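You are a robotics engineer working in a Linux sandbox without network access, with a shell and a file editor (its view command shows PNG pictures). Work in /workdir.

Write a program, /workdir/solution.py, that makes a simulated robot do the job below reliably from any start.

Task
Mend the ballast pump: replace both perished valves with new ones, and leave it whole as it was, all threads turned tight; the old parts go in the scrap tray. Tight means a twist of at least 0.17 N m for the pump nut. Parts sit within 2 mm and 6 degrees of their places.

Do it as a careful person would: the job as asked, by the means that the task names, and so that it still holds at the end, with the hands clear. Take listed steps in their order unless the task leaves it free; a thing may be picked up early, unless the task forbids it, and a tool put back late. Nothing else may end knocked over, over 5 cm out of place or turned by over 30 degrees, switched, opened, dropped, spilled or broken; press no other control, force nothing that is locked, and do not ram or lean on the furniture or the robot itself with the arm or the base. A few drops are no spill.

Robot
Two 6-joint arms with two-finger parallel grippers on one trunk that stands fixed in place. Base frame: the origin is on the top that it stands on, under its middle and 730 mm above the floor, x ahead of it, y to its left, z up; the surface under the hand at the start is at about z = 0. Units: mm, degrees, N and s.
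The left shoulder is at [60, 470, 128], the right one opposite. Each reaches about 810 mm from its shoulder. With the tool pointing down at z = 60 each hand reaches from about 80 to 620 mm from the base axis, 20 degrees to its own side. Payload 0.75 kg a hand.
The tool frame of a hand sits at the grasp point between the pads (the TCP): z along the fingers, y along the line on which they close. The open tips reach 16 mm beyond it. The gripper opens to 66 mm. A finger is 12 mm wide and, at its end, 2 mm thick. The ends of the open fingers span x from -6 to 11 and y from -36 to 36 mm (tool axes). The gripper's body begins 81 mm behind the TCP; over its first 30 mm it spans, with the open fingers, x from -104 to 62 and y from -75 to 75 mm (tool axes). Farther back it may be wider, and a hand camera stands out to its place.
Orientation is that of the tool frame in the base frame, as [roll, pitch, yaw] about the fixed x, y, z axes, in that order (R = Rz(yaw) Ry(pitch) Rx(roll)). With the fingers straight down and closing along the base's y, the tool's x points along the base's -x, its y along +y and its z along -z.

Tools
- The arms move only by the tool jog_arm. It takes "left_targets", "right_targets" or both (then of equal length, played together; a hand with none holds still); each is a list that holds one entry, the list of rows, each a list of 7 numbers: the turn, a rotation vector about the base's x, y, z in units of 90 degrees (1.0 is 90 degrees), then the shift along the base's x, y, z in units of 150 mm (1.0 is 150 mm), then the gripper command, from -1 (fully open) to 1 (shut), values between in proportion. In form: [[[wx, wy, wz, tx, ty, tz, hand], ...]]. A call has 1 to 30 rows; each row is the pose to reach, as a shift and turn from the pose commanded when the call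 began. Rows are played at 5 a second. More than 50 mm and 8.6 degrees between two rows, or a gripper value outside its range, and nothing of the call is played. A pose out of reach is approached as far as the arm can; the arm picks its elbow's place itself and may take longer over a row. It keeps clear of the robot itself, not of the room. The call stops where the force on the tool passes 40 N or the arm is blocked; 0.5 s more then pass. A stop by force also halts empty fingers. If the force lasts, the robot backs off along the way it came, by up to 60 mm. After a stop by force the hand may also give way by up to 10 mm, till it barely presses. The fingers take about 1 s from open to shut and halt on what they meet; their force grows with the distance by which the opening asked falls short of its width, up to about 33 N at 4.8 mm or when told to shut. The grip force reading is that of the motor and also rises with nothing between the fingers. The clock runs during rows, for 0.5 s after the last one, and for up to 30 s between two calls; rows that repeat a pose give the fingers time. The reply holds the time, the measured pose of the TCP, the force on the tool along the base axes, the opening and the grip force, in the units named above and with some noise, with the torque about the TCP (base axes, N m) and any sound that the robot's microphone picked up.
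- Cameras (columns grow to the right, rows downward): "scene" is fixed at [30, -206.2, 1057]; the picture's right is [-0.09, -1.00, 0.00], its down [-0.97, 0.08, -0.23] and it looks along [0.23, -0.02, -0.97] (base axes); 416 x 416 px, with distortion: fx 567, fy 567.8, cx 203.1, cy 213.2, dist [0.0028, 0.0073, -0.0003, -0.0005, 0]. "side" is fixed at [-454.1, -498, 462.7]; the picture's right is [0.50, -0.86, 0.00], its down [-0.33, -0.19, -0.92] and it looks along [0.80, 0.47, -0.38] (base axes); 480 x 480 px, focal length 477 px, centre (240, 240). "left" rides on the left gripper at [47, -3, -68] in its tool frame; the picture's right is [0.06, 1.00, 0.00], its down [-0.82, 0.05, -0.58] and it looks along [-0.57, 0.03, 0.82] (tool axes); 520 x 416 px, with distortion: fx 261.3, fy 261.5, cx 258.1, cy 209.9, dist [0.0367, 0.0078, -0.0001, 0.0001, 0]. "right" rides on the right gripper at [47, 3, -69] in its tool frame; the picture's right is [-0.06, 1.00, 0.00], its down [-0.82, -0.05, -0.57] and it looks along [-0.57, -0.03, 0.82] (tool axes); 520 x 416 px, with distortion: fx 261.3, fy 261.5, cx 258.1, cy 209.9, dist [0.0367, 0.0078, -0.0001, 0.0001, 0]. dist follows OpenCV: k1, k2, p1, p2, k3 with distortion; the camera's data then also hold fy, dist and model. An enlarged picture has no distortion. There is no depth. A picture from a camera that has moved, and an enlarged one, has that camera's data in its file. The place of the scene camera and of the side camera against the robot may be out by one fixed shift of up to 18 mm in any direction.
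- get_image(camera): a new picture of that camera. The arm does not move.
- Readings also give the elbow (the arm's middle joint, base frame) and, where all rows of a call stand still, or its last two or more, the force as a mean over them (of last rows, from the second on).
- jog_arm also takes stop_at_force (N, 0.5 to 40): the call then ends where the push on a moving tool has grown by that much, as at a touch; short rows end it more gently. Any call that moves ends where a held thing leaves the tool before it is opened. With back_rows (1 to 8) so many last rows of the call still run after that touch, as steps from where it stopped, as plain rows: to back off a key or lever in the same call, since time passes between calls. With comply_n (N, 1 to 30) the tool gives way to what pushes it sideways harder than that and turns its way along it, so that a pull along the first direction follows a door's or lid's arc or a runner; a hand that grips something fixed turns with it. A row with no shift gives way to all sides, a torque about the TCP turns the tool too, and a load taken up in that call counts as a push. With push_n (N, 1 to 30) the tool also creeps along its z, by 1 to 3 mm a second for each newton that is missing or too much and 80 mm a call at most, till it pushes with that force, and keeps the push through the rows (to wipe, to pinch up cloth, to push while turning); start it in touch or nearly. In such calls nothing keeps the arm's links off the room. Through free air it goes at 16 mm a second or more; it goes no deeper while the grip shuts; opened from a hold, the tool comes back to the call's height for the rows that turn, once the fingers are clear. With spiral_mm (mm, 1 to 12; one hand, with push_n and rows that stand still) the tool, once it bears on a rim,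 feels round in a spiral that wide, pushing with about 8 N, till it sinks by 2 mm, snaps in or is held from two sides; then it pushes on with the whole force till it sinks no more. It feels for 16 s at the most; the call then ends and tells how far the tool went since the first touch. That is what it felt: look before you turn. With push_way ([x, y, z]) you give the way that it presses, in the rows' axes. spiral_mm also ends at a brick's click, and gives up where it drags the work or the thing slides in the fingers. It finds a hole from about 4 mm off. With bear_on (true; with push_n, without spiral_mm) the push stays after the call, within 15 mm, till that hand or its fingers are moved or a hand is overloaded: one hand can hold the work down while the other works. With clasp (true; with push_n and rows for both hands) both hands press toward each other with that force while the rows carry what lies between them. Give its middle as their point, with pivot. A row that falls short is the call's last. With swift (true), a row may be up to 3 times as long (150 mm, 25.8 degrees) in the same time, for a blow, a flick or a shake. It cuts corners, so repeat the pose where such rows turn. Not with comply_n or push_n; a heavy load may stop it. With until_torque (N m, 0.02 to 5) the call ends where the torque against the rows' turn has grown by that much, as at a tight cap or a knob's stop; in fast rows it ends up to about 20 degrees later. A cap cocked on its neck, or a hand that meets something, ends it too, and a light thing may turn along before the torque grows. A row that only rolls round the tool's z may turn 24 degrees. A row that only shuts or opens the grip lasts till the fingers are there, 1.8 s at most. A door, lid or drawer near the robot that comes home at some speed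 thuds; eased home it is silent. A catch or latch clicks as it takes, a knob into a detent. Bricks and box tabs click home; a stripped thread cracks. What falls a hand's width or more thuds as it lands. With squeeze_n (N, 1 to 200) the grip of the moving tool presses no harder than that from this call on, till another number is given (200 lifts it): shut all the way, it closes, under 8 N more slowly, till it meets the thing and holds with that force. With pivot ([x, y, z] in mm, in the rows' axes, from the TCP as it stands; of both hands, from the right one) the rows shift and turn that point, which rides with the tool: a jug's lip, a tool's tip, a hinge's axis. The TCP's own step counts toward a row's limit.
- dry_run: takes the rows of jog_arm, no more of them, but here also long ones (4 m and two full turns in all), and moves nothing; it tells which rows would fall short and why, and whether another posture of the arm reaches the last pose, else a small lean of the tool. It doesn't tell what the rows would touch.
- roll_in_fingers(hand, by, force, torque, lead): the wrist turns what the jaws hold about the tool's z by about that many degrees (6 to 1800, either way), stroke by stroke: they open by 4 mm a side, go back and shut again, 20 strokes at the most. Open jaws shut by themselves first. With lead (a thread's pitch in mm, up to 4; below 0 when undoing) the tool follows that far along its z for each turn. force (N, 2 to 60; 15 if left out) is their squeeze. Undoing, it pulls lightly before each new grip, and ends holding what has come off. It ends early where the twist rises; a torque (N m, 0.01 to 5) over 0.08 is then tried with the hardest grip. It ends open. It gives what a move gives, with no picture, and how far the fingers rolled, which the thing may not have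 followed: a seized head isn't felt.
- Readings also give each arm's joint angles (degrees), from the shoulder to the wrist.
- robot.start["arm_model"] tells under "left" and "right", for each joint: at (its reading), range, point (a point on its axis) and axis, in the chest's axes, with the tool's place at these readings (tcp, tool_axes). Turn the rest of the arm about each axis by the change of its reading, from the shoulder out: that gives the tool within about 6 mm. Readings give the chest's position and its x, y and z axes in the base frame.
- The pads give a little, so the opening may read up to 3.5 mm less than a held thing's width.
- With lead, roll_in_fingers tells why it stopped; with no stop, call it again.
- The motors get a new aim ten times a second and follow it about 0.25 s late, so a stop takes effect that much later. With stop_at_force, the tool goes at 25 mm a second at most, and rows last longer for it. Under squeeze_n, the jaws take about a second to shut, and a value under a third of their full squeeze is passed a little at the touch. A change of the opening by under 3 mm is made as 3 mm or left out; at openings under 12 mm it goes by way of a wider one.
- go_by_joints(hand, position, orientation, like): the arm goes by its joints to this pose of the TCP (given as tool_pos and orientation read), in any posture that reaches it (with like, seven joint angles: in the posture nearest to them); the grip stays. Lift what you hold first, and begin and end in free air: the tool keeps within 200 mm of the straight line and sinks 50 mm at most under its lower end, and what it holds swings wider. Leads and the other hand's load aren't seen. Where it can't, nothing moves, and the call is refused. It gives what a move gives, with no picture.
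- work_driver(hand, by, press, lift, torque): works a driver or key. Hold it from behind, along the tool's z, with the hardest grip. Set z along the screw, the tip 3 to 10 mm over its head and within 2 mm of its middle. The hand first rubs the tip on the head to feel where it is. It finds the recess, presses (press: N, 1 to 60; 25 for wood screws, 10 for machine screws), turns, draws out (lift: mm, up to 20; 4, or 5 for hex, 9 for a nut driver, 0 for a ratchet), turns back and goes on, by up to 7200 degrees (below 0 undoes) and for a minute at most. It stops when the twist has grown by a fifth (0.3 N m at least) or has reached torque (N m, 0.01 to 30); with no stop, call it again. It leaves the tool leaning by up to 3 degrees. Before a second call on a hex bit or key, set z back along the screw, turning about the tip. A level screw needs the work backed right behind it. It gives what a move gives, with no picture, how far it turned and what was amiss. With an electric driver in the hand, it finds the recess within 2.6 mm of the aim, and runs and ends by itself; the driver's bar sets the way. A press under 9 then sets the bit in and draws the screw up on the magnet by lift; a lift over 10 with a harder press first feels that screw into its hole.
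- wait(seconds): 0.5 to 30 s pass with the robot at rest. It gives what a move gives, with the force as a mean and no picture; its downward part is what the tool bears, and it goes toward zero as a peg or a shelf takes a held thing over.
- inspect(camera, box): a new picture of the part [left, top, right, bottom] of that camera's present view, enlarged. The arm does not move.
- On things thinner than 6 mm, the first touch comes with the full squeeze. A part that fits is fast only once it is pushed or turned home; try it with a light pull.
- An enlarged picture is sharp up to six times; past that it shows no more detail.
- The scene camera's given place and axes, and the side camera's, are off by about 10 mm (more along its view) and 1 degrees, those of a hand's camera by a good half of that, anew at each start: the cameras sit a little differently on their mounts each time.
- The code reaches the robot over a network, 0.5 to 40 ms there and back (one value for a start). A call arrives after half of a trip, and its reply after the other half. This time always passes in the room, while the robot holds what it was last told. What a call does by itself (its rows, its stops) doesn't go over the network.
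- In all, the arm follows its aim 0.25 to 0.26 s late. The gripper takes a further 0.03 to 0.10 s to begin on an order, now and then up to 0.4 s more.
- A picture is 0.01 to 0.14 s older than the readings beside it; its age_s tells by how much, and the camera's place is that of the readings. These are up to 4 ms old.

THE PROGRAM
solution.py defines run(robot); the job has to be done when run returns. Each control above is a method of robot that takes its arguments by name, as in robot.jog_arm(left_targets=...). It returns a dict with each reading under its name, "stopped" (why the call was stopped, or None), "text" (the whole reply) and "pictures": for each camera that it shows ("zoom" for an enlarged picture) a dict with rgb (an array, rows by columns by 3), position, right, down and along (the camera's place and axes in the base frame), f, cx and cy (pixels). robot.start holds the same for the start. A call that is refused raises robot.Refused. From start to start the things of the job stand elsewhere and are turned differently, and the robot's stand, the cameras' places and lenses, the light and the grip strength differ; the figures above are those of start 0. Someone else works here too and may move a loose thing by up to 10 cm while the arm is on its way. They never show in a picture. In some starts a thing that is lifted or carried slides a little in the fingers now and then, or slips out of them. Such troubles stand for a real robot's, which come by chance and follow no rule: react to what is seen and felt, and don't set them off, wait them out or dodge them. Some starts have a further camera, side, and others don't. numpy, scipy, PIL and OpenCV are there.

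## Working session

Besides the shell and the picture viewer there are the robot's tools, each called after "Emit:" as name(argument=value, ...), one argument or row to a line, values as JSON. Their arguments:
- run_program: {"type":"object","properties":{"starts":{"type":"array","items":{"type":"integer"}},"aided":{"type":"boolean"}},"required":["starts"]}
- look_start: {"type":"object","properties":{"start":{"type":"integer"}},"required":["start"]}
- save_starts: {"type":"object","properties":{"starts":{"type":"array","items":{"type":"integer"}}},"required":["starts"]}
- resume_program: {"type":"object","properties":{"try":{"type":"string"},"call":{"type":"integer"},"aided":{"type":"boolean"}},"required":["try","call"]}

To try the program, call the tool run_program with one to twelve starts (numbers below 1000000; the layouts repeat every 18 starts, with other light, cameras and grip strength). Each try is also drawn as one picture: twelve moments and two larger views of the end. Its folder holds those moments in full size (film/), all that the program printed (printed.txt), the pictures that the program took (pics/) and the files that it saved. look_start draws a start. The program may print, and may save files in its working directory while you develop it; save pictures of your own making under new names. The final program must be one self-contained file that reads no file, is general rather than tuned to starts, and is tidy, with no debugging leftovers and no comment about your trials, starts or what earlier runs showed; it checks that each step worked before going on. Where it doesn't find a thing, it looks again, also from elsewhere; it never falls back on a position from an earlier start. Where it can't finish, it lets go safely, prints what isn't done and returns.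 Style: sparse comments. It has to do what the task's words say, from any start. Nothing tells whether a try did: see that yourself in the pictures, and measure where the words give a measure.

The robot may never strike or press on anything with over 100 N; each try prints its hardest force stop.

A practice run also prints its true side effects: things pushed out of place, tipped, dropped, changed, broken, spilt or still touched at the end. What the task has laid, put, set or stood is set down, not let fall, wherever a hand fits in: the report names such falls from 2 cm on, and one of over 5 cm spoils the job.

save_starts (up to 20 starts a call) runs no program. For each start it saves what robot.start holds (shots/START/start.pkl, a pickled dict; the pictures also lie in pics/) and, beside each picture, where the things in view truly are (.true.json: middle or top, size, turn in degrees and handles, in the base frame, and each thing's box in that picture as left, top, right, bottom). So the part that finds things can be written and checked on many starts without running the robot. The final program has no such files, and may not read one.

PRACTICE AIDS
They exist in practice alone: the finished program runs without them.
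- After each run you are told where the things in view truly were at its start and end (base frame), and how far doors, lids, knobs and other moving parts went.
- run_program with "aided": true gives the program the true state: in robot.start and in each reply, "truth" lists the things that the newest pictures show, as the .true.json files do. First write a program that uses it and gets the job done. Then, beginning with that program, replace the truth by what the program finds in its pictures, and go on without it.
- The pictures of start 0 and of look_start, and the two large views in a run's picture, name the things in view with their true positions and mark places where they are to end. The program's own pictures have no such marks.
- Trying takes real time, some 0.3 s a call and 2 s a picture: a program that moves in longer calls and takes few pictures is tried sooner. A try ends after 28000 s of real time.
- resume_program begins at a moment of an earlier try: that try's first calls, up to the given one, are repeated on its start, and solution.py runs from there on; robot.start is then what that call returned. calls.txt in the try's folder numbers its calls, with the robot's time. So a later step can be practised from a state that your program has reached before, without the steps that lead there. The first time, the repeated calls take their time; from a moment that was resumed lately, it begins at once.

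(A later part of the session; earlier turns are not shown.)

```bash
cd /workdir && cat src/c_sight.py src/d_shapes.py
```

```text
# ---------------------------------------------------------------- solids and their outlines

class Solid:
    """A box, or a cylinder along its own z, that is painted in one colour."""

    def __init__(self, paint, low, high, round_=False, bevel=0.0, at=None, traced=True):
        low, high = np.array(low, float), np.array(high, float)
        self.paint, self.round, self.bevel, self.traced = paint, round_, bevel, traced
        self.half = (high - low) / 2
        self.at = (np.eye(4) if at is None else at) @ pose((high + low) / 2)

    def depth(self, eye, rays):
        """How far along each ray the solid begins; eye and rays in its own axes."""
        rays = np.where(abs(rays) < 1e-9, 1e-9, rays)
        a, b = (-self.half - eye) / rays, (self.half - eye) / rays
        near, far = np.minimum(a, b), np.maximum(a, b)
        if self.round:
            qa = (rays[:, :2] ** 2).sum(1)
            qb = rays[:, :2] @ eye[:2]
            disc = qb ** 2 - qa * (eye[:2] @ eye[:2] - self.half[0] ** 2)
            root = np.sqrt(np.maximum(disc, 0))
            enter = np.where(disc > 0, np.maximum(near[:, 2], (-qb - root) / qa), np.inf)
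            leave = np.minimum(far[:, 2], (-qb + root) / qa)
        else:
            enter, leave = near.max(1), far.min(1)
        return np.where((enter <= leave) & (enter > 0), enter, np.inf)

    def outline(self, eye, step):
        """Points, tangents and outward normals of the outline seen from eye."""
        core = self.half - self.bevel
        points, tangents = self.rims(eye, core, step) if self.round else self.edges(eye, core, step)
        normals = unit(np.cross(tangents, points - eye))
        normals *= np.sign((normals * points).sum(1))[:, None]
        return points + self.bevel * normals, tangents, normals

    def edges(self, eye, core, step):
        points, tangents = [np.zeros((0, 3))], [np.zeros((0, 3))]
        for k in range(3):
            i, j = (k + 1) % 3, (k + 2) % 3
            n = int(min(2 * core[k] / step, 40))
            for si, sj in ((1, 1), (1, -1), (-1, 1), (-1, -1)):
                if n and (si * eye[i] > self.half[i]) != (sj * eye[j] > self.half[j]):
                    p = np.zeros((n, 3))
                    p[:, k] = ((np.arange(n) + 0.5) * 2 / n - 1) * core[k]
                    p[:, i], p[:, j] = si * core[i], sj * core[j]
                    points.append(p)
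                    tangents.append(np.tile(np.eye(3)[k], (n, 1)))
        return np.vstack(points), np.vstack(tangents)

    def rims(self, eye, core, step):
        n = int(np.clip(2 * np.pi * core[0] / step, 12, 40))
        angle = np.arange(n) * 2 * np.pi / n
        out = np.c_[np.cos(angle), np.sin(angle), np.zeros(n)]
        side_seen = out @ eye > self.half[0]
        points, tangents = [], []
        for s in (1, -1):
            keep = side_seen != (s * eye[2] > self.half[2])
            points.append(out[keep] * core[0] + [0, 0, s * core[2]])
            tangents.append(np.cross([0, 0, 1], out[keep]))
        n, off = int(min(2 * core[2] / step, 20)), np.hypot(*eye[:2])
        if n and off > self.half[0]:
            z = ((np.arange(n) + 0.5) * 2 / n - 1) * core[2]
            for s in (1, -1):
                a = np.arctan2(eye[1], eye[0]) + s * np.arccos(core[0] / off)
                points.append(np.c_[np.full(n, np.cos(a) * core[0]), np.full(n, np.sin(a) * core[0]), z])
                tangents.append(np.tile([0.0, 0, 1], (n, 1)))
        return np.vstack(points), np.vstack(tangents)


def block(paint, x, y, z, **more):
    return Solid(paint, *zip(x, y, z), **more)


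def rod(paint, x, y, radius, z, **more):
    return Solid(paint, (x - radius, y - radius, z[0]), (x + radius, y + radius, z[1]), True, **more)


def cast(placed, rays):
    """Index of the solid that each ray meets first (-1: none); solids placed in camera axes."""
    best, which = np.full(len(rays), np.inf), np.full(len(rays), -1)
    for k, (solid, T) in enumerate(placed):
        depth = solid.depth(-T[:3, 3] @ T[:3, :3], rays @ T[:3, :3])
        which = np.where(depth < best, k, which)
        best = np.minimum(best, depth)
    return which


def place(shape, T):
    return [(solid, T @ solid.at) for solid in shape]


# ---------------------------------------------------------------- pictures

def tint(rgb):
    """Log brightness, log red/green and log blue/green."""
    r, g, b = np.moveaxis(np.log(rgb + 6.0), -1, 0)
    return np.stack([(r + g + b) / 3, r - g, b - g], -1)


class Picture:
    def __init__(self, data):
        self.rgb = np.asarray(data["rgb"], np.float32)
        self.soft = cv2.GaussianBlur(self.rgb, (0, 0), 0.6)
        self.size = np.array(self.rgb.shape[1::-1])
        self.focal = np.array([data["f"], data.get("fy", data["f"])], float)
        self.centre = np.array([data["cx"], data["cy"]], float)
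        self.k = np.asarray(data.get("dist", np.zeros(5)), float)[:2]
        axes = np.c_[data["right"], data["down"], data["along"]]
        self.given = pose(data["position"], turn_of(axes))
        self.wedges = []

    def pixels(self, points):
        x = points[..., :2] / np.maximum(points[..., 2:], 1e-6)
        r2 = np.minimum((x ** 2).sum(-1, keepdims=True), 9)
        return x * (1 + self.k[0] * r2 + self.k[1] * r2 ** 2) * self.focal + self.centre

    def rays(self, pixels):
        x = bent = (np.asarray(pixels, float) - self.centre) / self.focal
        for _ in range(4):
            r2 = (x ** 2).sum(-1, keepdims=True)
            x = bent / (1 + self.k[0] * r2 + self.k[1] * r2 ** 2)
        return np.concatenate([x, np.ones_like(x[..., :1])], -1)

    def colours(self, pixels):
        at = (pixels - 0.5).astype(np.float32).reshape(len(pixels), -1, 2)
        found = cv2.remap(self.soft, at[..., 0], at[..., 1], cv2.INTER_LINEAR, borderMode=cv2.BORDER_REPLICATE)
        return found.reshape(*pixels.shape[:-1], 3)

    def clear(self, pixels, margin=4.0):
        """Which pixels lie inside the picture and off the fingers."""
        ok = ((pixels > margin) & (pixels < self.size - margin)).all(-1)
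        rays = unit(self.rays(np.clip(pixels, 0, self.size)))
        for planes in self.wedges:
            ok &= (rays @ planes.T).max(-1) > margin / self.focal[0]
        return ok


class Trace:
    """The visible outline of a shape in a picture, with the colour step expected across it."""

    def __init__(self, picture, shape, T, others=(), ground="mat"):
        placed = place(shape, T)
        found = [[np.zeros((0, 3))] * 3 + [np.zeros(0, int)]]
        for k, (solid, S) in enumerate(placed):
            if solid.traced and S[2, 3] > 5:
                step = 4 * np.linalg.norm(S[:3, 3]) / picture.focal[0]
                p, t, n = solid.outline(-S[:3, 3] @ S[:3, :3], step)
                found.append([carry(S, p), t @ S[:3, :3].T, n @ S[:3, :3].T, np.full(len(p), k)])
        p, t, n, owner = map(np.concatenate, zip(*found))
        at = picture.pixels(p)
        along = unit(picture.pixels(p + 0.1 * t) - at)
        normal = np.c_[along[:, 1], -along[:, 0]]
        normal *= np.sign(((picture.pixels(p + 0.1 * n) - at) * normal).sum(1))[:, None]
        keep = picture.clear(at) & (p[:, 2] > 5)
        p, at, normal, owner = p[keep], at[keep], normal[keep], owner[keep]

        placed += list(others)
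        paints = np.array([solid.paint for solid, _ in placed] + [ground])
        probes = at[:, None] + np.array([-3, -1.2, 1.2, 3])[:, None] * normal[:, None]
        met = cast(placed, picture.rays(probes).reshape(-1, 3)).reshape(-1, 4)
        seen = paints[met]
        keep = ((met[:, 1] == owner) & (seen[:, 0] == seen[:, 1]) & (seen[:, 2] == seen[:, 3])
                & (seen[:, 1] != seen[:, 2]))
        self.points = carry(inverse(T), p[keep])
        self.at, self.normal, self.owner = at[keep], normal[keep], owner[keep]
        self.sides = seen[keep, 1:3]
        steps = [colour_step(*sides) for sides in self.sides]
        self.step = np.array([s[0] for s in steps]).reshape(-1, 3)
        self.loose = np.array([s[1] for s in steps])

    def response(self, change):
        """How well changes of tint (one row per outline point) match the expected step."""
        match = np.einsum("n...c,nc->n...", change, self.step)
        return match + self.loose.reshape(-1, *[1] * (match.ndim - 1)) * abs(change[..., 0])

    def slide(self, picture, reach):
        """The shift in the picture, within reach pixels, that best lays the outline on edges."""
        gaps = np.arange(-reach, reach + 0.1, 1.0 if reach < 15 else 2.0)
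        shifts = np.stack(np.meshgrid(gaps, gaps), -1).reshape(-1, 2)
        at = self.at[:, None] + shifts
        side = 2.5 * self.normal[:, None]
        change = tint(picture.colours(at + side)) - tint(picture.colours(at - side))
        score = np.clip(self.response(change), 0, 0.7).mean(0)
        return shifts[np.argmax(score - 0.02 * (shifts ** 2).sum(1) / reach ** 2)]

    def offsets(self, picture, reach):
        """Distance along each normal to the edge found there, and the strength of that edge."""
        steps = np.arange(-2 * reach - 6, 2 * reach + 7) / 2
        colours = picture.colours(self.at[:, None] + steps[:, None] * self.normal[:, None])
        tints = tint(colours)
        response = self.response(tints[:, 9:-3] - tints[:, 3:-9])
        best = np.argmax(np.minimum(response, 0.8 + 0.2 * response)
                         * (1 - 0.4 * (steps[6:-6] / reach) ** 2), 1)
        rows = np.arange(len(best))
        strength = np.where((best > 0) & (best < 4 * reach), response[rows, best], 0)
        window = colours[rows[:, None], best[:, None] + np.arange(2, 11)]
        span = window[:, -1] - window[:, 0]
        share = np.einsum("nkc,nc->nk", window - window[:, :1], span) / ((span ** 2).sum(1)[:, None] + 1)
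        return steps[best + 6] + 2.25 - np.clip(share, 0, 1).sum(1) / 2, strength


class Fit:
    """The pose of a shape in camera axes that lays its outline on the picture's edges.

    slack is the uncertainty of guess along and about the shape's own axes."""

    def __init__(self, picture, shape, guess, slack, others=(), reach=8, ground="mat"):
        self.pose, self.share, self.count = guess, 0.0, 0
        self.guess, self.prior = guess, np.diag(1 / np.asarray(slack) ** 2)
        self.information = self.prior
        for k, span in enumerate((reach, 6, 4, 3, 3) if reach > 6 else (reach, 3, 3)):
            trace = self.trace = Trace(picture, shape, self.pose, others, ground)
            if len(trace.at) < 8:
                self.share, self.count = 0.0, 0
                return
            if k == 0 and reach > 6:
                offsets = trace.normal @ trace.slide(picture, reach)
                self.settle(picture, trace, offsets, np.ones(len(offsets)), 3.0, stiff=True)
                continue
            offsets, strength = trace.offsets(picture, span)
            weight = np.clip((strength - 0.12) / 0.4, 0, 1)
            self.miss = self.settle(picture, trace, offsets, weight, max(span / 4, 0.6))
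            self.good = (weight > 0.1) & (abs(self.miss) < 1.0)
        self.share, self.count = self.good.mean(), int(self.good.sum())

    def settle(self, picture, trace, offsets, weight, width, stiff=False):
        aim = (trace.at * trace.normal).sum(1) + offsets
        noise = 0.35 * np.sqrt(1 + len(aim) / 30)
        prior = self.prior + (np.diag(1 / spread(1e3, 1.0) ** 2) if stiff else 0)

        def misses(T):
            return (picture.pixels(carry(T, trace.points)) * trace.normal).sum(1) - aim

        for k in range(6):
            miss = misses(self.pose)
            slope = np.stack([misses(self.pose @ pose(d[:3], d[3:])) - miss for d in np.eye(6) * 1e-4], 1) / 1e-4
            scale = width * (3 if k < 2 else 1) + (abs(offsets).max() if stiff else 0)
            w = weight / (1 + (miss / scale) ** 2) ** 2 / noise ** 2
            self.information = (slope.T * w) @ slope + prior
            pull = (slope.T * w) @ miss + prior @ six(inverse(self.guess) @ self.pose)
            step = -np.linalg.solve(self.information, pull)
            self.pose = self.pose @ pose(step[:3], step[3:])
        return misses(self.pose)


# ---------------------------------------------------------------- what things look like

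PAINTS = {
    "mat": (-0.42, -0.13, -0.11), "wood": (-0.35, 0.17, -0.25), "black": (-1.2, 0.02, -0.06),
    "green": (-0.8, -0.55, -0.25), "white": (0, 0.03, -0.03), "steel": (-0.2, 0, -0.02),
    "brass": (-0.25, 0.08, -0.28), "hole": (-1.3, 0, 0), "motor": (-0.48, 0.02, -0.03),
}
SHINY = ("steel", "brass")


def colour_step(inside, outside):
    """Weights that turn the change of tint across an edge into 1, and the weight of any brightness step."""
    change = np.subtract(PAINTS[outside], PAINTS[inside])
    if {inside, outside} == {"steel", "white"}:
        return np.zeros(3), 3.0
    weighted = change * (0.15, 1, 1)
    return weighted / (weighted @ change), 0.0


ALONG_X = pose(turn=(0, np.pi / 2, 0))
STUDS = (-45.0, 45.0)
BASE = [block("wood", (-33.6, 81.2), (-65.3, 65.3), (0, 8)),
        block("black", (-22.2, 22.2), (-55.7, 55.7), (8, 45), bevel=1.5),
        rod("motor", 0, 0, 18, (20, 80), at=pose((0, 0, 26)) @ ALONG_X, traced=False)]
PLATE = [block("green", (-21, 21), (-55, 55), (0, 14), bevel=2.5)]
HEAD = [block("white", (-21, 21), (-55, 55), (0, 22), bevel=2.5)] + [
    rod("brass", 0, y, 5, (-39, -21), at=pose((0, 0, 11)) @ ALONG_X, traced=False) for y in (-17.5, 17.5)]
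BAR = [block("steel", (-10, 10), (-55, 55), (0, 9), bevel=1, traced=False)]
NUT = [rod("brass", 0, 0, 12.15, (0, 11))]


def moved(shape, T):
    out = []
    for solid in shape:
        twin = Solid.__new__(Solid)
        twin.__dict__.update(solid.__dict__, at=T @ solid.at)
        out.append(twin)
    return out


def finger_edges(width):
    """For each finger, the corners of its outline as the hand camera sees it, in tool axes."""
    y = width / 2 - 0.12
    corners = np.array([(15.5, y + 17.9, -20), (8.3, y + 1.8, 16), (8.3, y, 16), (-1.6, y, 16), (-19.8, y + 5.1, -34)])
    return [corners * (1, -1, 1), corners]


def finger_wedges(mount, width):
    wedges = []
    for corners in finger_edges(width):
        seen = carry(inverse(mount), corners)
        planes = unit(np.cross(seen[:-1], seen[1:]))
        wedges.append(planes * -np.sign(planes @ seen.mean(0))[:, None])
    return wedges


def fit_mount(views, nominal):
    """The hand camera's pose on the tool, from pictures of the fingers at several openings."""
    def outline(picture, width, mount):
        points, normals = [], []
        for sign, corners in zip((-1, 1), finger_edges(width)):
            for k, n in ((0, 30), (2, 8), (3, 30)):
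                share = np.linspace(0.06, 0.94, n)[:, None] + np.array([0, 0.01])[:, None, None]
                at, ahead = picture.pixels(carry(inverse(mount), corners[k] + share * (corners[k + 1] - corners[k])))
                points.append(at)
                normals.append(unit(ahead - at)[:, ::-1] * (-sign, sign))
        return np.vstack(points), np.vstack(normals)

    def darkness(picture, at, normal, offsets):
        return picture.colours(at[:, None] + offsets[:, None] * normal[:, None]).mean(-1)

    slack = spread(6, 0.5)
    error = np.zeros(6)
    for reach in (45, 30, 16, 8, 4, 2, 2):
        found = []
        for picture, width in views:
            at, normal = outline(picture, width, nudged(nominal, error))
            steps = np.arange(-2 * reach - 6, 2 * reach + 7) / 2
            grey = darkness(picture, at, normal, steps)
            rise = np.log(grey[:, 10:-2] + 8) - np.log(grey[:, 2:-10] + 8)
            best, rows = rise.argmax(1), np.arange(len(at))
            window = grey[rows[:, None], best[:, None] + np.arange(1, 12)]
            share = (window - window[:, :1]) / np.maximum(window[:, -1:] - window[:, :1], 1)
            offset = steps[best + 6] + 2.75 - np.clip(share, 0, 1).sum(1) / 2
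            ok = (rise.max(1) > 0.3) & picture.clear(at + offset[:, None] * normal, 5)
            found.append((at + offset[:, None] * normal, normal, ok))

        def misses(e):
            return np.concatenate([((outline(p, w, nudged(nominal, e))[0] - edge) * normal).sum(1)[ok]
                                   for (p, w), (edge, normal, ok) in zip(views, found)])

        for scale in (2.0, 1.0, 0.4, 0.2):
            miss = misses(error)
            slope = np.stack([misses(error + d) - miss for d in np.eye(6) * 1e-4], 1) / 1e-4
            w = 4 / (1 + (miss / (scale * reach)) ** 2) ** 2
            error = error - np.linalg.solve((slope.T * w) @ slope + np.diag(slack ** -2.0),
                                            (slope.T * w) @ miss + error / slack ** 2)
    return nudged(nominal, error), (abs(misses(error)) < 0.7).sum() / (136 * len(views))
```

```bash
cd /workdir && cat dev/lab.py dev/e5.py dev/common.py
```

```text
import pickle, time
np.set_printoptions(precision=2, suppress=True, linewidth=200)
S6=np.array([1,1,1,DEG,DEG,DEG])
class Lab:
    def __init__(s,robot):
        s.robot=robot; s.arm=Arm(robot,'right'); s.log=[]; s.obs=[]; s.mount=None
        s.parts=dict(plate=(PLATE,flat(0,0,45)),head=(HEAD,flat(0,0,59)),bar=(BAR,flat(0,0,81)),n0=(NUT,flat(0,-45,90)),n1=(NUT,flat(0,45,90)))
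    def shape(s): return BASE+[x for sh,T in s.parts.values() for x in moved(sh,T)]
    def snap(s,tag='',box=None,cam='right'):
        r=s.robot.get_image(camera=cam) if box is None else s.robot.inspect(camera=cam,box=box)
        d=r['pictures'][cam if box is None else 'zoom']; p=Picture(d); s.truth=r.get('truth')
        if s.mount is not None: p.wedges=finger_wedges(s.mount,s.arm.width)
        s.log.append(dict(tag=tag,pic=d,q=s.arm.q,T=s.arm.pose,width=s.arm.width,mount=s.mount,truth=s.truth,pump=getattr(s,'pump',None),parts=list(s.parts)))
        return p
    def save(s): pickle.dump(dict(log=s.log,state=dict(mount=s.mount,offsets=s.arm.offsets,pump=s.pump,parts=list(s.parts),opening=s.arm.opening,band=s.arm.band,start={k:v for k,v in s.robot.start.items() if k in('arm_model','chest axes','chest position')})),open('log.pkl','wb'))
    def load(s,run):
        st=pickle.load(open(f'/workdir/runs/{run}/log.pkl','rb'))['state']
        s.mount=st['mount']; s.arm.offsets=st['offsets']; s.pump=st['pump']; s.arm.opening=st['opening']; s.arm.band=st['band']
        s.parts={k:v for k,v in s.parts.items() if k in st['parts']}
    def show(s,t=''):
        a=s.arm; T=inverse(s.pump)@a.pose
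        print(t,'p',T[:3,3],'tilt',T[:2,2]/DEG,'yaw %.1f'%(yaw_of(T)/DEG),'F',a.force,'M',a.moment,'w',a.width,a.squeeze,'t',a.reply.get('time'),a.reply['stopped'] or '')
    def see(s,tag='',reach=8,slack=spread(3,1)):
        p=s.snap(tag); cam=s.arm.pose@s.mount
        f=Fit(p,s.shape(),inverse(cam)@s.pump,slack,reach=reach)
        new=cam@f.pose; print('see',tag,'share %.2f'%f.share,f.count,'moved',gap(s.pump,new)/S6)
        s.pump=new; s.obs.append((s.arm.q,f.pose,f.information)); return f
    def calibrate(s):
        a=s.arm; x=np.r_[a.offsets,s.pump[0,3],s.pump[1,3],yaw_of(s.pump)]
        def res(x):
            r=[x[:6]/(np.array([1,.5,.5,2,2,3])*DEG)]
            for q,P,info in s.obs:
                r.append(six(inverse(a.chain(q+x[:6])[0]@s.mount@P)@flat(x[6],x[7],0,x[8]))/spread(.6,.15))
            return np.concatenate(r)
        for _ in range(4):
            r=res(x); Jm=np.stack([res(x+d)-r for d in np.eye(9)*1e-5],1)/1e-5; x=x-np.linalg.lstsq(Jm,r,rcond=None)[0]
        a.offsets=x[:6]; s.pump=flat(x[6],x[7],0,x[8]); print('calib',x[:6]/DEG,x[6:8],x[8]/DEG,'rms',np.sqrt((res(x)[6:]**2).mean()))
    def at(s,x,y,z,yaw): return s.pump@downward(x,y,z,yaw*DEG)
    def begin(s):
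        a=s.arm; P=[t for t in s.robot.start['truth'] if t['name']=='valve plate'][0]['centre']; s.pump=flat(P[0],P[1])
        nominal=inverse(a.pose)@Picture(s.robot.start['pictures']['right']).given
        a.move(downward(*a.pose[:2,3],300,np.pi),s.at(-30,-60,300,180))
        views=[(s.snap('f'),a.width)]
        for w in (40,17): a.grip(w); views.append((s.snap('f'),a.width))
        a.grip(66)
        s.mount,ok=fit_mount(views,nominal); print('mount',gap(nominal,s.mount)/S6,ok)
        s.see('c0',36,spread(20,5)); s.calibrate()
        for x,y,z,yaw in((0,0,215,150),(0,0,215,200),(0,20,190,270)):
            a.move(s.at(x,y,z,yaw)); s.see('c',12,spread(10,3)); s.calibrate()
    def tz(s,name):
        r=s.arm.reply.get('truth') or s.truth
        return [(t['centre'],t['yaw'],t['tilt']) for t in r if t['name']==name]
    def here(s,x,y,z):
        return s.pump@downward(x,y,z,yaw_of(inverse(s.pump)@s.arm.pose))
    def unscrew(s,y,key):
        a=s.arm; a.opening=36
        a.move(s.at(0,y,140,-120)); a.settle(s.at(0,y,130,-120),1); s.see('over'); s.parts.pop(key)
        a.roll(160*DEG-a.q[5]); z=108.5
        for k in range(16):
            a.settle(s.here(0,y,z+(12 if k==0 else 0)),.7,3)
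            if k==0: a.move(s.here(0,y,z),step=4)
            s.show('ready'); a.grip(0); q=a.q[5]
            a.roll(-160*DEG-a.q[5],.9); s.show('rolled %.0f'%((a.q[5]-q)/DEG)); z+=.88; print(s.tz('pump nut'))
            if k>=8:
                z0=a.pose[2,3]; a.move(s.here(0,y,z+8),step=4); s.show('pull')
                if a.pose[2,3]-z0>5: break
                a.move(s.here(0,y,z),step=4)
            a.grip(34); a.roll(160*DEG-a.q[5])
        a.move(s.here(0,y,150)); s.see('off')
    def park(s,x,y,z,yaw,w):
        a=s.arm; a.move(downward(x,y,160,yaw*DEG)); a.move(downward(x,y,z+20,yaw*DEG)); a.settle(downward(x,y,z+12,yaw*DEG),1); s.snap('held')
        for dz in (4,0,-3): a.move(downward(x,y,z+dz,yaw*DEG),step=4); print('park z',a.pose[2,3],z+dz,a.force)
        a.grip(w); a.move(downward(x,y,z+40,yaw*DEG),step=10); s.snap('parked'); a.move(downward(x,y,160,yaw*DEG))
    def lift(s,key,z,w):
        a=s.arm; a.opening=w; a.move(s.at(0,3.3,160,-90)); s.see('over'); s.zooms()
        a.settle(s.at(0,3.3,z+30,-90),.7); s.see('near'); a.move(s.at(0,3.3,z+8,-90),step=6); a.settle(s.at(0,3.3,z,-90),.6,3); s.show('at'); s.see('at')
        a.grip(0); s.show('grip'); s.see('grip'); s.parts.pop(key)
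        for zz in np.arange(z+8,145,10): a.move(s.at(0,3.3,zz,-90),step=4); s.show('up')
        s.snap('up')
    def zooms(s):
        s.snap('zoom',box=[130,0,390,208])
def run(robot):
    s=Lab(robot); a=s.arm
    try:
        s.begin()
        s.unscrew(-45,'n0'); s.park(130,-290,18.5,-150,40)
        s.unscrew(45,'n1'); s.park(80,-270,18.5,-150,40)
        s.lift('bar',98.5,36); s.park(130,-60,17.5,-90,36)
        s.lift('head',80,58); s.park(140,-190,21,-90,58)
        s.lift('plate',64,58); s.park(60,-170,19,-90,58)
        for x,y,z,yaw in ((0,0,150,-90),(0,0,150,180),(0,0,110,180),(-30,0,130,180),(20,0,130,180),(0,-30,150,-90),(0,0,150,135)):
            a.move(s.at(x,y,z,yaw)); s.see('bare'); s.zooms()
        s.snap('side',cam='side'); s.snap('scene',cam='scene')
    finally: s.save()
import pickle, glob, os, sys, json
import numpy as np
np.set_printoptions(precision=2, suppress=True, linewidth=220)
from PIL import Image
def load_src(g, upto='z'):
    for f in sorted(glob.glob('/workdir/src/*.py')):
        if os.path.basename(f)[0]<=upto: exec(compile(open(f).read(),f,'exec'),g)
```

```bash
cd /workdir && head -150 runs/008_start1/printed.txt; head -c 3000 runs/008_start1/calls.txt
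```

```text
mount [-9.04  0.14  3.   -0.55 -0.11 -0.52] 0.9338235294117647
see c0 share 0.82 117 moved [ 5.09  9.55  6.37  0.87 -1.34  1.28]
calib [ 0.    0.44  0.39  0.9   0.5  -0.03] [214.73 -94.98] 1.5136139236372774 rms 0.07033080406705201
see c share 0.95 198 moved [ 0.16 -1.29 -0.5   0.08  0.09  0.23]
calib [0.   0.37 0.41 0.86 0.6  0.44] [215.07 -96.61] 1.1580672945003214 rms 0.5253053018719785
see c share 0.81 163 moved [ 0.66  0.07 -0.38  0.03 -0.06  0.09]
calib [-0.    0.33  0.44  0.88  0.62  0.66] [215.14 -96.86] 0.9678051318831153 rms 0.5051902194037485
see c share 0.91 124 moved [ 0.28  0.95 -0.45  0.28 -0.06  0.12]
calib [0.   0.29 0.47 0.87 0.69 0.65] [215.02 -97.24] 0.9998255278770402 rms 0.6580355823750047
see over share 0.92 205 moved [-1.83 -0.77  0.24  0.07 -0.01  0.19]
ready p [ -0.71 -44.97 107.08] tilt [0.01 0.03] yaw 83.3 F [-0.8  0.   3.4] M [-0.15  0.09 -0.01] w 35.5 0.1 t 26.7 
rolled -319 p [ -0.2  -45.12 107.51] tilt [-0.27 -0.07] yaw 42.1 F [-1.7 -1.7  5.1] M [-0.03 -0.03 -0.07] w 23.3 32.8 t 32.0 
[([220.0, -55.0, 96.0], -90.0, 0), ([220.0, -145.0, 97.0], -131.0, 0)]
ready p [  0.31 -45.36 109.31] tilt [ 0.21 -0.13] yaw 82.9 F [-1.  -2.4 -0.2] M [ 0.14 -0.06  0.  ] w 34.3 0.0 t 39.2 
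rolled -319 p [ -0.6  -45.16 109.91] tilt [-0.04 -0.81] yaw 42.6 F [-1.8  2.1  7.9] M [-0.2  -0.07 -0.03] w 23.1 33.6 t 44.5 
[([220.0, -55.0, 96.0], -90.0, 0), ([220.0, -145.0, 98.0], -171.0, 0)]
ready p [  0.22 -45.65 109.12] tilt [-0.    0.11] yaw 83.0 F [-1.6 -4.6 -0.7] M [ 0.17 -0.07  0.03] w 34.2 0.1 t 52.9 
rolled -319 p [ -1.02 -45.54 109.82] tilt [-0.21 -0.88] yaw 42.6 F [-2.4 -2.8  6.7] M [ 0.05  0.08 -0.06] w 23.1 33.3 t 57.9 
[([220.0, -55.0, 96.0], -90.0, 0), ([220.0, -145.0, 99.0], 148.0, 0)]
ready p [ -0.17 -44.23 111.35] tilt [0.07 0.18] yaw 82.9 F [ 1.5  3.5 -1.4] M [-0.07  0.07 -0.06] w 34.2 0.0 t 66.3 
rolled -319 p [  0.44 -44.62 112.36] tilt [0.09 0.11] yaw 42.4 F [ 0.   2.8 -1.8] M [ 0.07  0.08 -0.05] w 23.0 32.7 t 71.3 
[([220.0, -55.0, 96.0], -90.0, 0), ([220.0, -145.0, 100.0], 107.0, 0)]
ready p [ -0.19 -44.96 111.19] tilt [-0.09 -0.18] yaw 83.2 F [ 0.6  1.  -2.6] M [-0.06  0.07  0.01] w 33.8 0.1 t 79.7 
rolled -319 p [  0.02 -45.03 112.36] tilt [ 0.06 -0.15] yaw 42.7 F [-0.6  2.5 -0.3] M [-0.19 -0.12 -0.01] w 23.1 32.9 t 84.7 
[([220.0, -55.0, 96.0], -90.0, 0), ([220.0, -145.0, 101.0], 67.0, 0)]
ready p [ -0.58 -45.01 112.3 ] tilt [-0.19 -0.11] yaw 83.3 F [ 0.8  1.  -2.7] M [-0.09 -0.03  0.03] w 34.2 0.0 t 92.0 
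rolled -319 p [ -0.27 -45.16 113.28] tilt [-0.24  0.08] yaw 42.2 F [ 1.4  2.9 -0.1] M [-0.27 -0.12 -0.02] w 22.8 32.6 t 97.1 
[([220.0, -55.0, 96.0], -90.0, 0), ([220.0, -145.0, 102.0], 26.0, 0)]
ready p [  0.15 -44.56 114.25] tilt [0.06 0.22] yaw 82.7 F [2.1 3.3 0. ] M [-0.15  0.1   0.  ] w 33.8 0.1 t 102.1 
rolled -320 p [ -0.09 -44.76 115.94] tilt [-0.02  0.78] yaw 42.5 F [ 1.4 -0.5  0.2] M [ 0.04  0.02 -0.04] w 23.0 33.2 t 107.2 
[([220.0, -55.0, 96.0], -90.0, 0), ([220.0, -145.0, 104.0], -15.0, 1)]
ready p [ -0.11 -45.38 113.6 ] tilt [-0.17 -0.26] yaw 82.9 F [ 2.6  3.2 -0.8] M [-0.03  0.    0.01] w 34.0 0.0 t 114.4 
rolled -319 p [  0.11 -44.87 115.06] tilt [ 0.06 -0.21] yaw 42.2 F [ 1.2  5.5 -0.7] M [-0.16  0.02 -0.02] w 23.3 33.5 t 119.5 
[([220.0, -55.0, 96.0], -90.0, 0), ([220.0, -145.0, 104.0], -55.0, 1)]
ready p [ -0.67 -45.05 115.79] tilt [ 0.04 -0.18] yaw 83.2 F [ 2.1  3.1 -1.9] M [ 0.17 -0.05  0.01] w 34.3 0.0 t 125.6 
rolled -320 p [ -0.47 -45.71 116.77] tilt [ 0.16 -0.22] yaw 43.0 F [ 2.2  2.5 -0.8] M [ 0.16 -0.11  0.  ] w 23.3 32.7 t 130.8 
[([220.0, -55.0, 96.0], -90.0, 0), ([220.0, -145.0, 103.0], -95.0, 0)]
pull p [ -0.75 -45.06 123.06] tilt [-0.05 -0.39] yaw 43.1 F [ 0.4  0.9 -4.7] M [ 0.13 -0.15  0.  ] w 23.3 33.3 t 132.2 
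see off share 0.86 50 moved [-0.99 -0.03 -0.48 -0.34  0.96  0.12]
park z 21.45606523801277 22.5 [-0.1  0.9  4.1]
park z 20.31317543447841 18.5 [ 0.1 -5.1 22.3]
park z 18.03832300798902 15.5 [-0.4 -7.5 25.1]
see over share 0.88 90 moved [ 2.66  0.83 -0.11  0.52 -0.92 -0.21]
ready p [  0.64  44.62 103.35] tilt [ 0.02 -0.45] yaw 87.9 F [1.  1.7 2.3] M [-0.15  0.13  0.01] w 36.4 0.0 t 163.1 
rolled -110 p [-19.01  40.28 103.1 ] tilt [-2.77 -2.15] yaw -161.7 F [-1.9 -4.2 -0.6] M [ 0.19 -0.05 -0.01] w 0.0 23.0 t 166.5 stopped in row 7 (right hand): the force on the tool passed its limit at 44 N (the readings are from after the stop); the commanded pose is now the measured one
[([220.0, -55.0, 96.0], -92.0, 0), ([137.0, -290.0, 7.0], 69.0, 0)]
ready p [  6.33  45.16 110.37] tilt [0.25 0.32] yaw 89.8 F [-17.5  10.7  -2. ] M [ 0.29  0.26 -0.16] w 36.6 9.5 t 174.0 
rolled -263 p [ 41.43  28.17 121.98] tilt [-2.33 -3.42] yaw -11.6 F [-0.4 -2.  -0.8] M [ 0.09 -0.06 -0.01] w 0.0 24.1 t 179.2 stopped in row 13 (right hand): the held thing left the tool; the commanded pose is now the measured one
[([220.0, -55.0, 97.0], 139.0, 0), ([137.0, -290.0, 7.0], 69.0, 0)]
ready p [ 30.68  34.79 112.26] tilt [ 1.52 -0.05] yaw 78.9 F [-0.6 -4.3 -2.6] M [ 0.13 -0.15 -0.02] w 33.7 0.0 t 187.8 stopped in row 4 (right hand): the force on the tool passed its limit at 40 N (the readings are from after the stop); the commanded pose is now the measured one
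rolled -325 p [ 28.87  36.87 110.53] tilt [ 1.82 -0.74] yaw 44.9 F [1.7 4.6 1.6] M [-0.15  0.03 -0.01] w 0.0 26.1 t 193.2 
[([220.0, -55.0, 97.0], 155.0, 0), ([137.0, -290.0, 7.0], 69.0, 0)]
ready p [ 30.25  33.53 113.95] tilt [ 1.41 -0.33] yaw 82.1 F [ 1.  -1.9 -0.3] M [-0.03  0.02 -0.03] w 33.7 0.0 t 202.1 stopped in row 3 (right hand): the force on the tool passed its limit at 40 N (the readings are from after the stop); the commanded pose is now the measured one
rolled -322 p [ 28.47  33.9  113.68] tilt [ 0.92 -0.21] yaw 44.3 F [-2.4 -5.9 -2.1] M [ 0.14 -0.01 -0.01] w 0.0 24.5 t 207.4 
[([220.0, -55.0, 97.0], -151.0, 0), ([137.0, -290.0, 7.0], 69.0, 0)]
ready p [ 30.53  35.23 112.85] tilt [ 1.59 -0.16] yaw 81.4 F [ 0.8 -0.9 -1.7] M [ 0.12 -0.03 -0.06] w 33.7 0.0 t 216.4 stopped in row 4 (right hand): the arm was blocked (hand on something outside); the commanded pose is now the measured one
rolled -323 p [ 27.78  34.93 111.08] tilt [ 1.09 -0.23] yaw 44.7 F [-2.2 -3.1 -2.6] M [ 0.12 -0.04  0.02] w 0.0 25.9 t 221.6 
[([220.0, -55.0, 98.0], -26.0, 0), ([137.0, -290.0, 7.0], 69.0, 0)]
ready p [ 30.98  33.8  112.17] tilt [ 1.48 -0.57] yaw 82.1 F [3.1 2.1 4.6] M [-0.08  0.23 -0.05] w 33.7 0.0 t 230.8 stopped in row 4 (right hand): the force on the tool passed its limit at 40 N (the readings are from after the stop); the commanded pose is now the measured one
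rolled -323 p [ 28.75  33.75 110.63] tilt [ 0.86 -0.47] yaw 44.8 F [-1.7 -3.5 -2. ] M [ 0.11 -0.07 -0.01] w 0.0 24.7 t 236.1 
[([220.0, -55.0, 98.0], 99.0, 0), ([137.0, -290.0, 7.0], 69.0, 0)]
ready p [ 30.79  33.91 113.12] tilt [ 1.86 -0.54] yaw 81.3 F [-2.5 -3.9 -1.6] M [ 0.03 -0.1   0.01] w 32.1 0.0 t 245.1 stopped in row 4 (right hand): the force on the tool passed its limit at 40 N (the readings are from after the stop); the commanded pose is now the measured one
rolled -323 p [ 28.32  34.57 112.65] tilt [ 1.53 -0.47] yaw 44.8 F [-1.4 -3.8 -2.3] M [ 0.14 -0.01  0.01] w 0.0 24.1 t 250.3 
[([220.0, -55.0, 98.0], -157.0, 0), ([137.0, -290.0, 7.0], 69.0, 0)]
ready p [ 30.62  34.56 113.84] tilt [ 1.55 -0.33] yaw 81.3 F [ 0.5 -1.3  1.4] M [-0.07  0.16 -0.02] w 33.7 0.0 t 259.3 stopped in row 4 (right hand): the force on the tool passed its limit at 40 N (the readings are from after the stop); the commanded pose is now the measured one
rolled -323 p [ 27.91  35.35 112.76] tilt [ 1.11 -0.17] yaw 44.8 F [-1.1 -2.5 -2. ] M [ 0.09 -0.08  0.02] w 0.0 24.6 t 264.6 
[([220.0, -55.0, 99.0], -38.0, 0), ([137.0, -290.0, 7.0], 69.0, 0)]
ready p [ 30.67  33.87 114.  ] tilt [ 1.2  -0.32] yaw 81.2 F [-1.2 -5.9 -1.4] M [ 0.18 -0.13 -0.03] w 33.8 0.0 t 273.6 stopped in row 4 (right hand): the arm was blocked (hand on something outside); the commanded pose is now the measured one
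rolled -323 p [ 28.09  34.58 113.21] tilt [ 0.89 -0.24] yaw 44.7 F [-2.  -3.9 -1.9] M [ 0.1 -0.1  0. ] w 0.0 25.9 t 278.8 
[([220.0, -55.0, 99.0], 84.0, 0), ([137.0, -290.0, 7.0], 69.0, 0)]
pull p [  2.98  45.96 120.68] tilt [ 0.03 -0.33] yaw 44.8 F [-1.2 -1.9 -4. ] M [ 0.13 -0.14  0.04] w 0.0 25.5 t 281.3 
see off share 0.83 98 moved [-0.79  0.21 -0.16  0.03 -0.02  0.06]
park z 20.158852847060274 22.5 [ 0.8 -0.5  3.9]
park z 17.496857359688306 18.5 [ 0.1 -0.3  2.6]
park z 14.81792479897976 15.5 [-1.6 -0.2 11.5]
see over share 1.00 113 moved [ 0.37 -0.41 -0.08  0.27  0.09  0.41]
see near share 1.00 81 moved [-0.48 -0.2   0.3  -0.3   0.15  0.03]
at p [-0.44  3.09 97.12] tilt [ 0.09 -0.23] yaw -90.4 F [1.  1.6 2.3] M [-0.15  0.11 -0.03] w 35.7 0.0 t 310.1 
see at share 1.00 13 moved [-0.39 -0.01  0.36  0.14 -0.13 -0.37]
grip p [-0.24  3.35 96.44] tilt [-0.21 -0.38] yaw -89.5 F [-0.7  1.2  4.7] M [-0.29  0.03 -0.01] w 18.9 32.9 t 311.6 
see grip share 1.00 10 moved [-0.06 -0.   -0.03  0.03  0.01 -0.06]
up p [ 0.11  3.54 99.6 ] tilt [-0.07 -0.72] yaw -90.0 F [  1.2   2.2 -10.1] M [ 0.08 -0.05 -0.03] w 18.9 32.9 t 313.2 
up p [  0.21   4.47 106.35] tilt [-0.2 -0.9] yaw -90.1 F [  5.2  11.  -20.1] M [ 0.2  -0.08  0.07] w 18.9 32.7 t 315.1 
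up p [  0.16   1.94 141.89] tilt [0.53 1.14] yaw -90.3 F [-0.5 -0.2 -1.5] M [ 0.09 -0.02  0.01] w 0.0 25.3 t 317.8 stopped in row 8 (right hand): the held thing left the tool; the commanded pose is now the measured one
up p [ -1.06   2.1  127.29] tilt [-0.44 -1.22] yaw -90.0 F [-2.8 -6.8 -1.6] M [ 0.16 -0.09  0.03] w 0.0 25.5 t 319.1 
park z 29.676975824469253 21.5 [ 3.5  2.  19.3]
park z 29.125688557096424 17.5 [ 0.5 -4.1 35.2]
park z 29.0162475847699 14.5 [ 0.1 -0.4  1.1]
see over share 0.97 117 moved [ 0.9   0.21 -0.08 -0.29  0.09  0.24]
see near share 1.00 44 moved [-0.71 -0.31 -0.15  0.08 -0.03  0.1 ]
at p [ 0.23  3.45 79.38] tilt [-0.03 -0.09] yaw -90.1 F [-0.2  0.4  3.5] M [-0.11  0.1  -0.04] w 58.0 0.0 t 344.3 
see at share 1.00 14 moved [-0.26 -0.23 -0.33  0.1  -0.02 -0.13]
grip p [ 0.12  3.69 78.32] tilt [-0.15 -0.33] yaw -89.9 F [-0.5  1.2  7. ] M [ 0.07  0.12 -0.03] w 41.1 32.7 t 345.7 
see grip share 1.00 8 moved [ 0.04  0.    0.02  0.04 -0.   -0.06]
up p [ 0.17  3.19 80.18] tilt [-0.16 -0.67] yaw -90.0 F [  1.7   6.5 -11.4] M [-0.03 -0.17  0.  ] w 41.1 32.3 t 347.2 
up p [-0.15  3.26 82.93] tilt [-0.5  -1.04] yaw -89.7 F [ 1.4  1.1 -2.9] M [ 0.03  0.11 -0.07] w 41.1 32.8 t 348.7 stopped in row 5 (right hand): the force on the tool passed its limit at 43 N (the readings are from after the stop); the commanded pose is now the measured one
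up p [-0.13  3.25 83.15] tilt [-0.47 -1.28] yaw -89.9 F [ 0.8  0.2 -6. ] M [ 0.09  0.01 -0.02] w 41.1 32.3 t 351.0 stopped in row 9 (right hand): the force on the tool passed its limit at 43 N (the readings are from after the stop); the commanded pose is now the measured one
up p [-0.19  2.31 85.68] tilt [-0.77 -2.04] yaw -89.8 F [1.7 1.  0.1] M [-0.1   0.01  0.01] w 41.3 33.0 t 353.0 stopped in row 8 (right hand): the force on the tool passed its limit at 43 N (the readings are from after the stop); the commanded pose is now the measured one
up p [-0.03  1.93 86.73] tilt [-1.02 -2.33] yaw -89.7 F [ 1.3  0.7 -3.5] M [-0.06  0.1   0.02] w 41.3 33.0 t 355.1 stopped in row 8 (right hand): the force on the tool passed its limit at 43 N (the readings are from after the stop); the commanded pose is now the measured one
up p [-0.13  1.22 88.53] tilt [-1.24 -2.84] yaw -89.7 F [ 1.1  0.3 -2.1] M [-0.04  0.08  0.04] w 41.3 32.8 t 357.3 stopped in row 9 (right hand): the force on the tool passed its limit at 43 N (the readings are from after the stop); the commanded pose is now the measured one
park z 85.91726004811431 25 [ 0.2 -1.  -3.9]
park z 86.29574770032974 21 [ 0.1 -1.4 -1.2]
park z 86.65911442801655 18 [ 2.1 -0.5 -4.6]
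see over share 0.42 55 moved [ 0.97  0.81  0.48  0.09 -0.12 -0.18]
see near share 0.20 18 moved [-0.5  -0.61 -0.66 -0.1   0.04  0.08]
at p [-0.2   2.97 64.22] tilt [-0.12 -0.24] yaw -89.9 F [-0.3 -0.3  2.4] M [-0.15  0.1  -0.01] w 57.5 0.1 t 379.8 
see at share 0.72 13 moved [-0.38 -0.08 -0.33 -0.04 -0.02  0.11]
grip p [ 0.22  2.72 64.05] tilt [-0.24 -0.11] yaw -89.9 F [ 1.1  4.6 11.8] M [-0.49  0.36  0.03] w 41.5 32.2 t 381.4 
see grip share 0.67 8 moved [ 0.1   0.    0.07  0.06 -0.01 -0.09]
up p [-0.51  2.42 66.8 ] tilt [-0.25 -0.72] yaw -89.8 F [-0.1  0.8 -9.4] M [ 0.03  0.01 -0.03] w 41.5 32.0 t 382.9 
up p [-0.49  2.23 67.9 ] tilt [-0.17 -0.94] yaw -90.0 F [  2.3   5.8 -31.6] M [ 0.28 -0.15  0.08] w 41.5 32.0 t 384.6 
up p [-0.69  2.39 67.97] tilt [-0.21 -0.96] yaw -90.0 F [ 2.   3.6 -5.9] M [-0.13  0.13  0.01] w 41.5 32.6 t 385.6 stopped in row 3 (right hand): the force on the tool passed its limit at 44 N (the readings are from after the stop); the commanded pose is now the measured one
up p [-0.59  2.68 68.93] tilt [-0.46 -1.42] yaw -90.0 F [ 1.1  3.2 -5.9] M [ 0.01  0.12 -0.06] w 41.5 32.5 t 387.6 stopped in row 8 (right hand): the force on the tool passed its limit at 50 N (the readings are from after the stop); the commanded pose is now the measured one
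up p [-0.59  2.7  69.23] tilt [-0.65 -1.82] yaw -90.0 F [ 1.7  2.3 -6.3] M [ 0.01  0.23 -0.02] w 41.5 33.0 t 389.5 stopped in row 7 (right hand): the force on the tool passed its limit at 50 N (the readings are from after the stop); the commanded pose is now the measured one
up p [-0.52  2.72 69.49] tilt [-0.9 -2.3] yaw -89.8 F [ 2.2  3.3 -7. ] M [ 0.05  0.26 -0.01] w 41.5 32.3 t 391.4 stopped in row 8 (right hand): the force on the tool passed its limit at 52 N (the readings are from after the stop); the commanded pose is now the measured one
up p [-0.52  2.68 69.52] tilt [-0.95 -2.43] yaw -89.7 F [ 0.9  2.8 -6.4] M [0.01 0.23 0.  ] w 41.5 32.6 t 393.3 stopped in row 7 (right hand): the force on the tool passed its limit at 48 N (the readings are from after the stop); the commanded pose is now the measured one
up p [-0.53  2.55 69.43] tilt [-1.08 -2.7 ] yaw -89.7 F [ 2.2  2.2 -4.7] M [-0.02  0.19 -0.02] w 41.5 32.5 t 395.2 stopped in row 7 (right hand): the force on the tool passed its limit at 49 N (the readings are from after the stop); the commanded pose is now the measured one
park z 65.26842618534198 23 [ 3.1 -0.6 -4.2]
park z 65.07133012261636 19 [ 4.3  2.  -3.5]
park z 64.81534951727946 16 [ 4.4  3.4 -3.5]
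see bare share 0.46 91 moved [-0.76 -0.13  0.35  0.09 -0.23  0.03]
see bare share 0.61 142 moved [-0.34 -0.11 -0.31 -0.02 -0.46  0.02]
see bare share 0.40 72 moved [ 0.73  0.17 -0.14 -0.28  0.28 -0.17]
see bare share 0.34 60 moved [-0.47 -0.37  0.73  0.2   0.54  0.28]
see bare share 0.40 72 moved [ 0.15  0.5  -0.43 -0.05 -0.23 -0.03]
see bare share 0.34 58 moved [ 0.1  -0.13 -0.26 -0.02 -0.57 -0.19]
see bare share 0.37 61 moved [-0.11  0.02 -0.02 -0.05  0.07  0.02]
1 3.6 s jog_arm
2 3.6 s get_image
3 5.1 s jog_arm
4 5.1 s get_image
5 6.6 s jog_arm
6 6.6 s get_image
7 8.3 s jog_arm
8 8.5 s get_image
9 10.5 s jog_arm
10 10.5 s get_image
11 13.1 s jog_arm
12 13.1 s get_image
13 16.3 s jog_arm
14 16.4 s get_image
15 18.4 s jog_arm
16 19.5 s jog_arm
17 19.5 s get_image
18 21.8 s jog_arm
19 23.0 s jog_arm
20 24.1 s jog_arm
21 25.2 s jog_arm
22 26.7 s jog_arm
23 28.2 s jog_arm
24 32.0 s jog_arm
25 33.3 s jog_arm
26 37.0 s jog_arm
27 38.1 s jog_arm
28 39.2 s jog_arm
29 40.8 s jog_arm
30 44.5 s jog_arm
31 45.8 s jog_arm
32 49.5 s jog_arm
33 50.6 s jog_arm
34 51.7 s jog_arm
35 52.9 s jog_arm
36 54.2 s jog_arm
37 57.9 s jog_arm
38 59.2 s jog_arm
39 62.9 s jog_arm
40 64.0 s jog_arm
41 65.1 s jog_arm
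42 66.3 s jog_arm
43 67.6 s jog_arm
44 71.3 s jog_arm
45 72.6 s jog_arm
46 76.3 s jog_arm
47 77.4 s jog_arm
48 78.5 s jog_arm
49 79.7 s jog_arm
50 81.0 s jog_arm
51 84.7 s jog_arm
52 86.0 s jog_arm
53 89.8 s jog_arm
54 90.9 s jog_arm
55 92.0 s jog_arm
56 93.3 s jog_arm
57 97.1 s jog_arm
58 98.4 s jog_arm
59 102.1 s jog_arm
60 103.5 s jog_arm
61 107.2 s jog_arm
62 108.5 s jog_arm
63 112.2 s jog_arm
64 113.3 s jog_arm
65 114.4 s jog_arm
66 115.8 s jog_arm
67 119.5 s jog_arm
68 120.8 s jog_arm
69 124.5 s jog_arm
70 125.6 s jog_arm
71 127.1 s jog_arm
72 130.8 s jog_arm
73 132.2 s jog_arm
74 133.3 s jog_arm
75 133.3 s get_image
76 139.1 s jog_arm
77 140.4 s jog_arm
78 142.3 s jog_arm
79 143.4 s jog_arm
80 143.4 s get_image
81 144.8 s jog_arm
82 145.9 s jog_arm
83 147.2 s jog_arm
84 148.5 s jog_arm
85 150.4 s jog_arm
86 150.4 s get_image
87 152.2 s jog_arm
88 154.9 s jog_arm
89 156.0 s jog_arm
90 157.1 s jog_arm
91 157.2 s get_image
92 159.3 s jog_arm
93 160.4 s jog_arm
94 161.6 s jog_arm
95 163.1 s jog_arm
96 164.6 s jog_arm
97 166.5 s jog_arm
98 168.0 s jog_arm
99 169.7 s jog_arm
100 171.0 s jog_arm
101 172.9 s jog_arm
102 174.0 s jog_arm
103 175.5 s jog_arm
104 179.2 s jog_arm
105 180.7 s jog_arm
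106 184.0 s jog_arm
107 185.3 s jog_arm
108 186.6 s jog_arm
109 187.8 s jog_arm
110 189.3 s jog_arm
111 193.2 s jog_arm
112 194.7 s jog_arm
113 198.4 s jog_arm
114 199.7 s jog_arm
115 201.0 s jog_arm
116 202.1 s jog_arm
117 203.7 s jog_arm
118 207.4 s jog_arm
119 208.9 s jog_arm
120 212.6 s jog_arm
121 213.9 s jog_arm
122 215.2 s jog_arm
123 216.4 s jog_arm
124 217.9 s jog_arm
125 221.6 s jog_arm
126 223.3 s jog_arm
127 227.1 s jog_arm
128 228.4 s jog_arm
129 229.7 s jog_arm
130 230.8 s jog_arm
131 232.3 s jog_arm
132 236.1 s jog_arm
133 237.6 s jog_arm
134 241.3 s jog_arm
135 242.6 s jog_arm
136 243.9 s jog_arm
137 245.1 s jog_arm
138 246.6 s jog_arm
139 250.3 s jog_arm
140 251.8 s jog_arm
141 255.5 s jog_arm
142 256.9 s jog_arm
143 258.2 s jog_arm
144 259.3 s jog_arm
145 260.8 s jog_arm
146 264.6 s jog_arm
147 266.1 s jog_arm
148 269.8 s jog_arm
149 271.1 s jog_arm
150 272.4 s jog_arm
151 273.6 s jog_arm
152 275.1 s jog_arm
153 278.8 s jog_arm
154 281.3 s jog_arm
155 282.4 s jog_arm
156 282.4 s get_image
157 288.2 s jog_arm
158 289.
```

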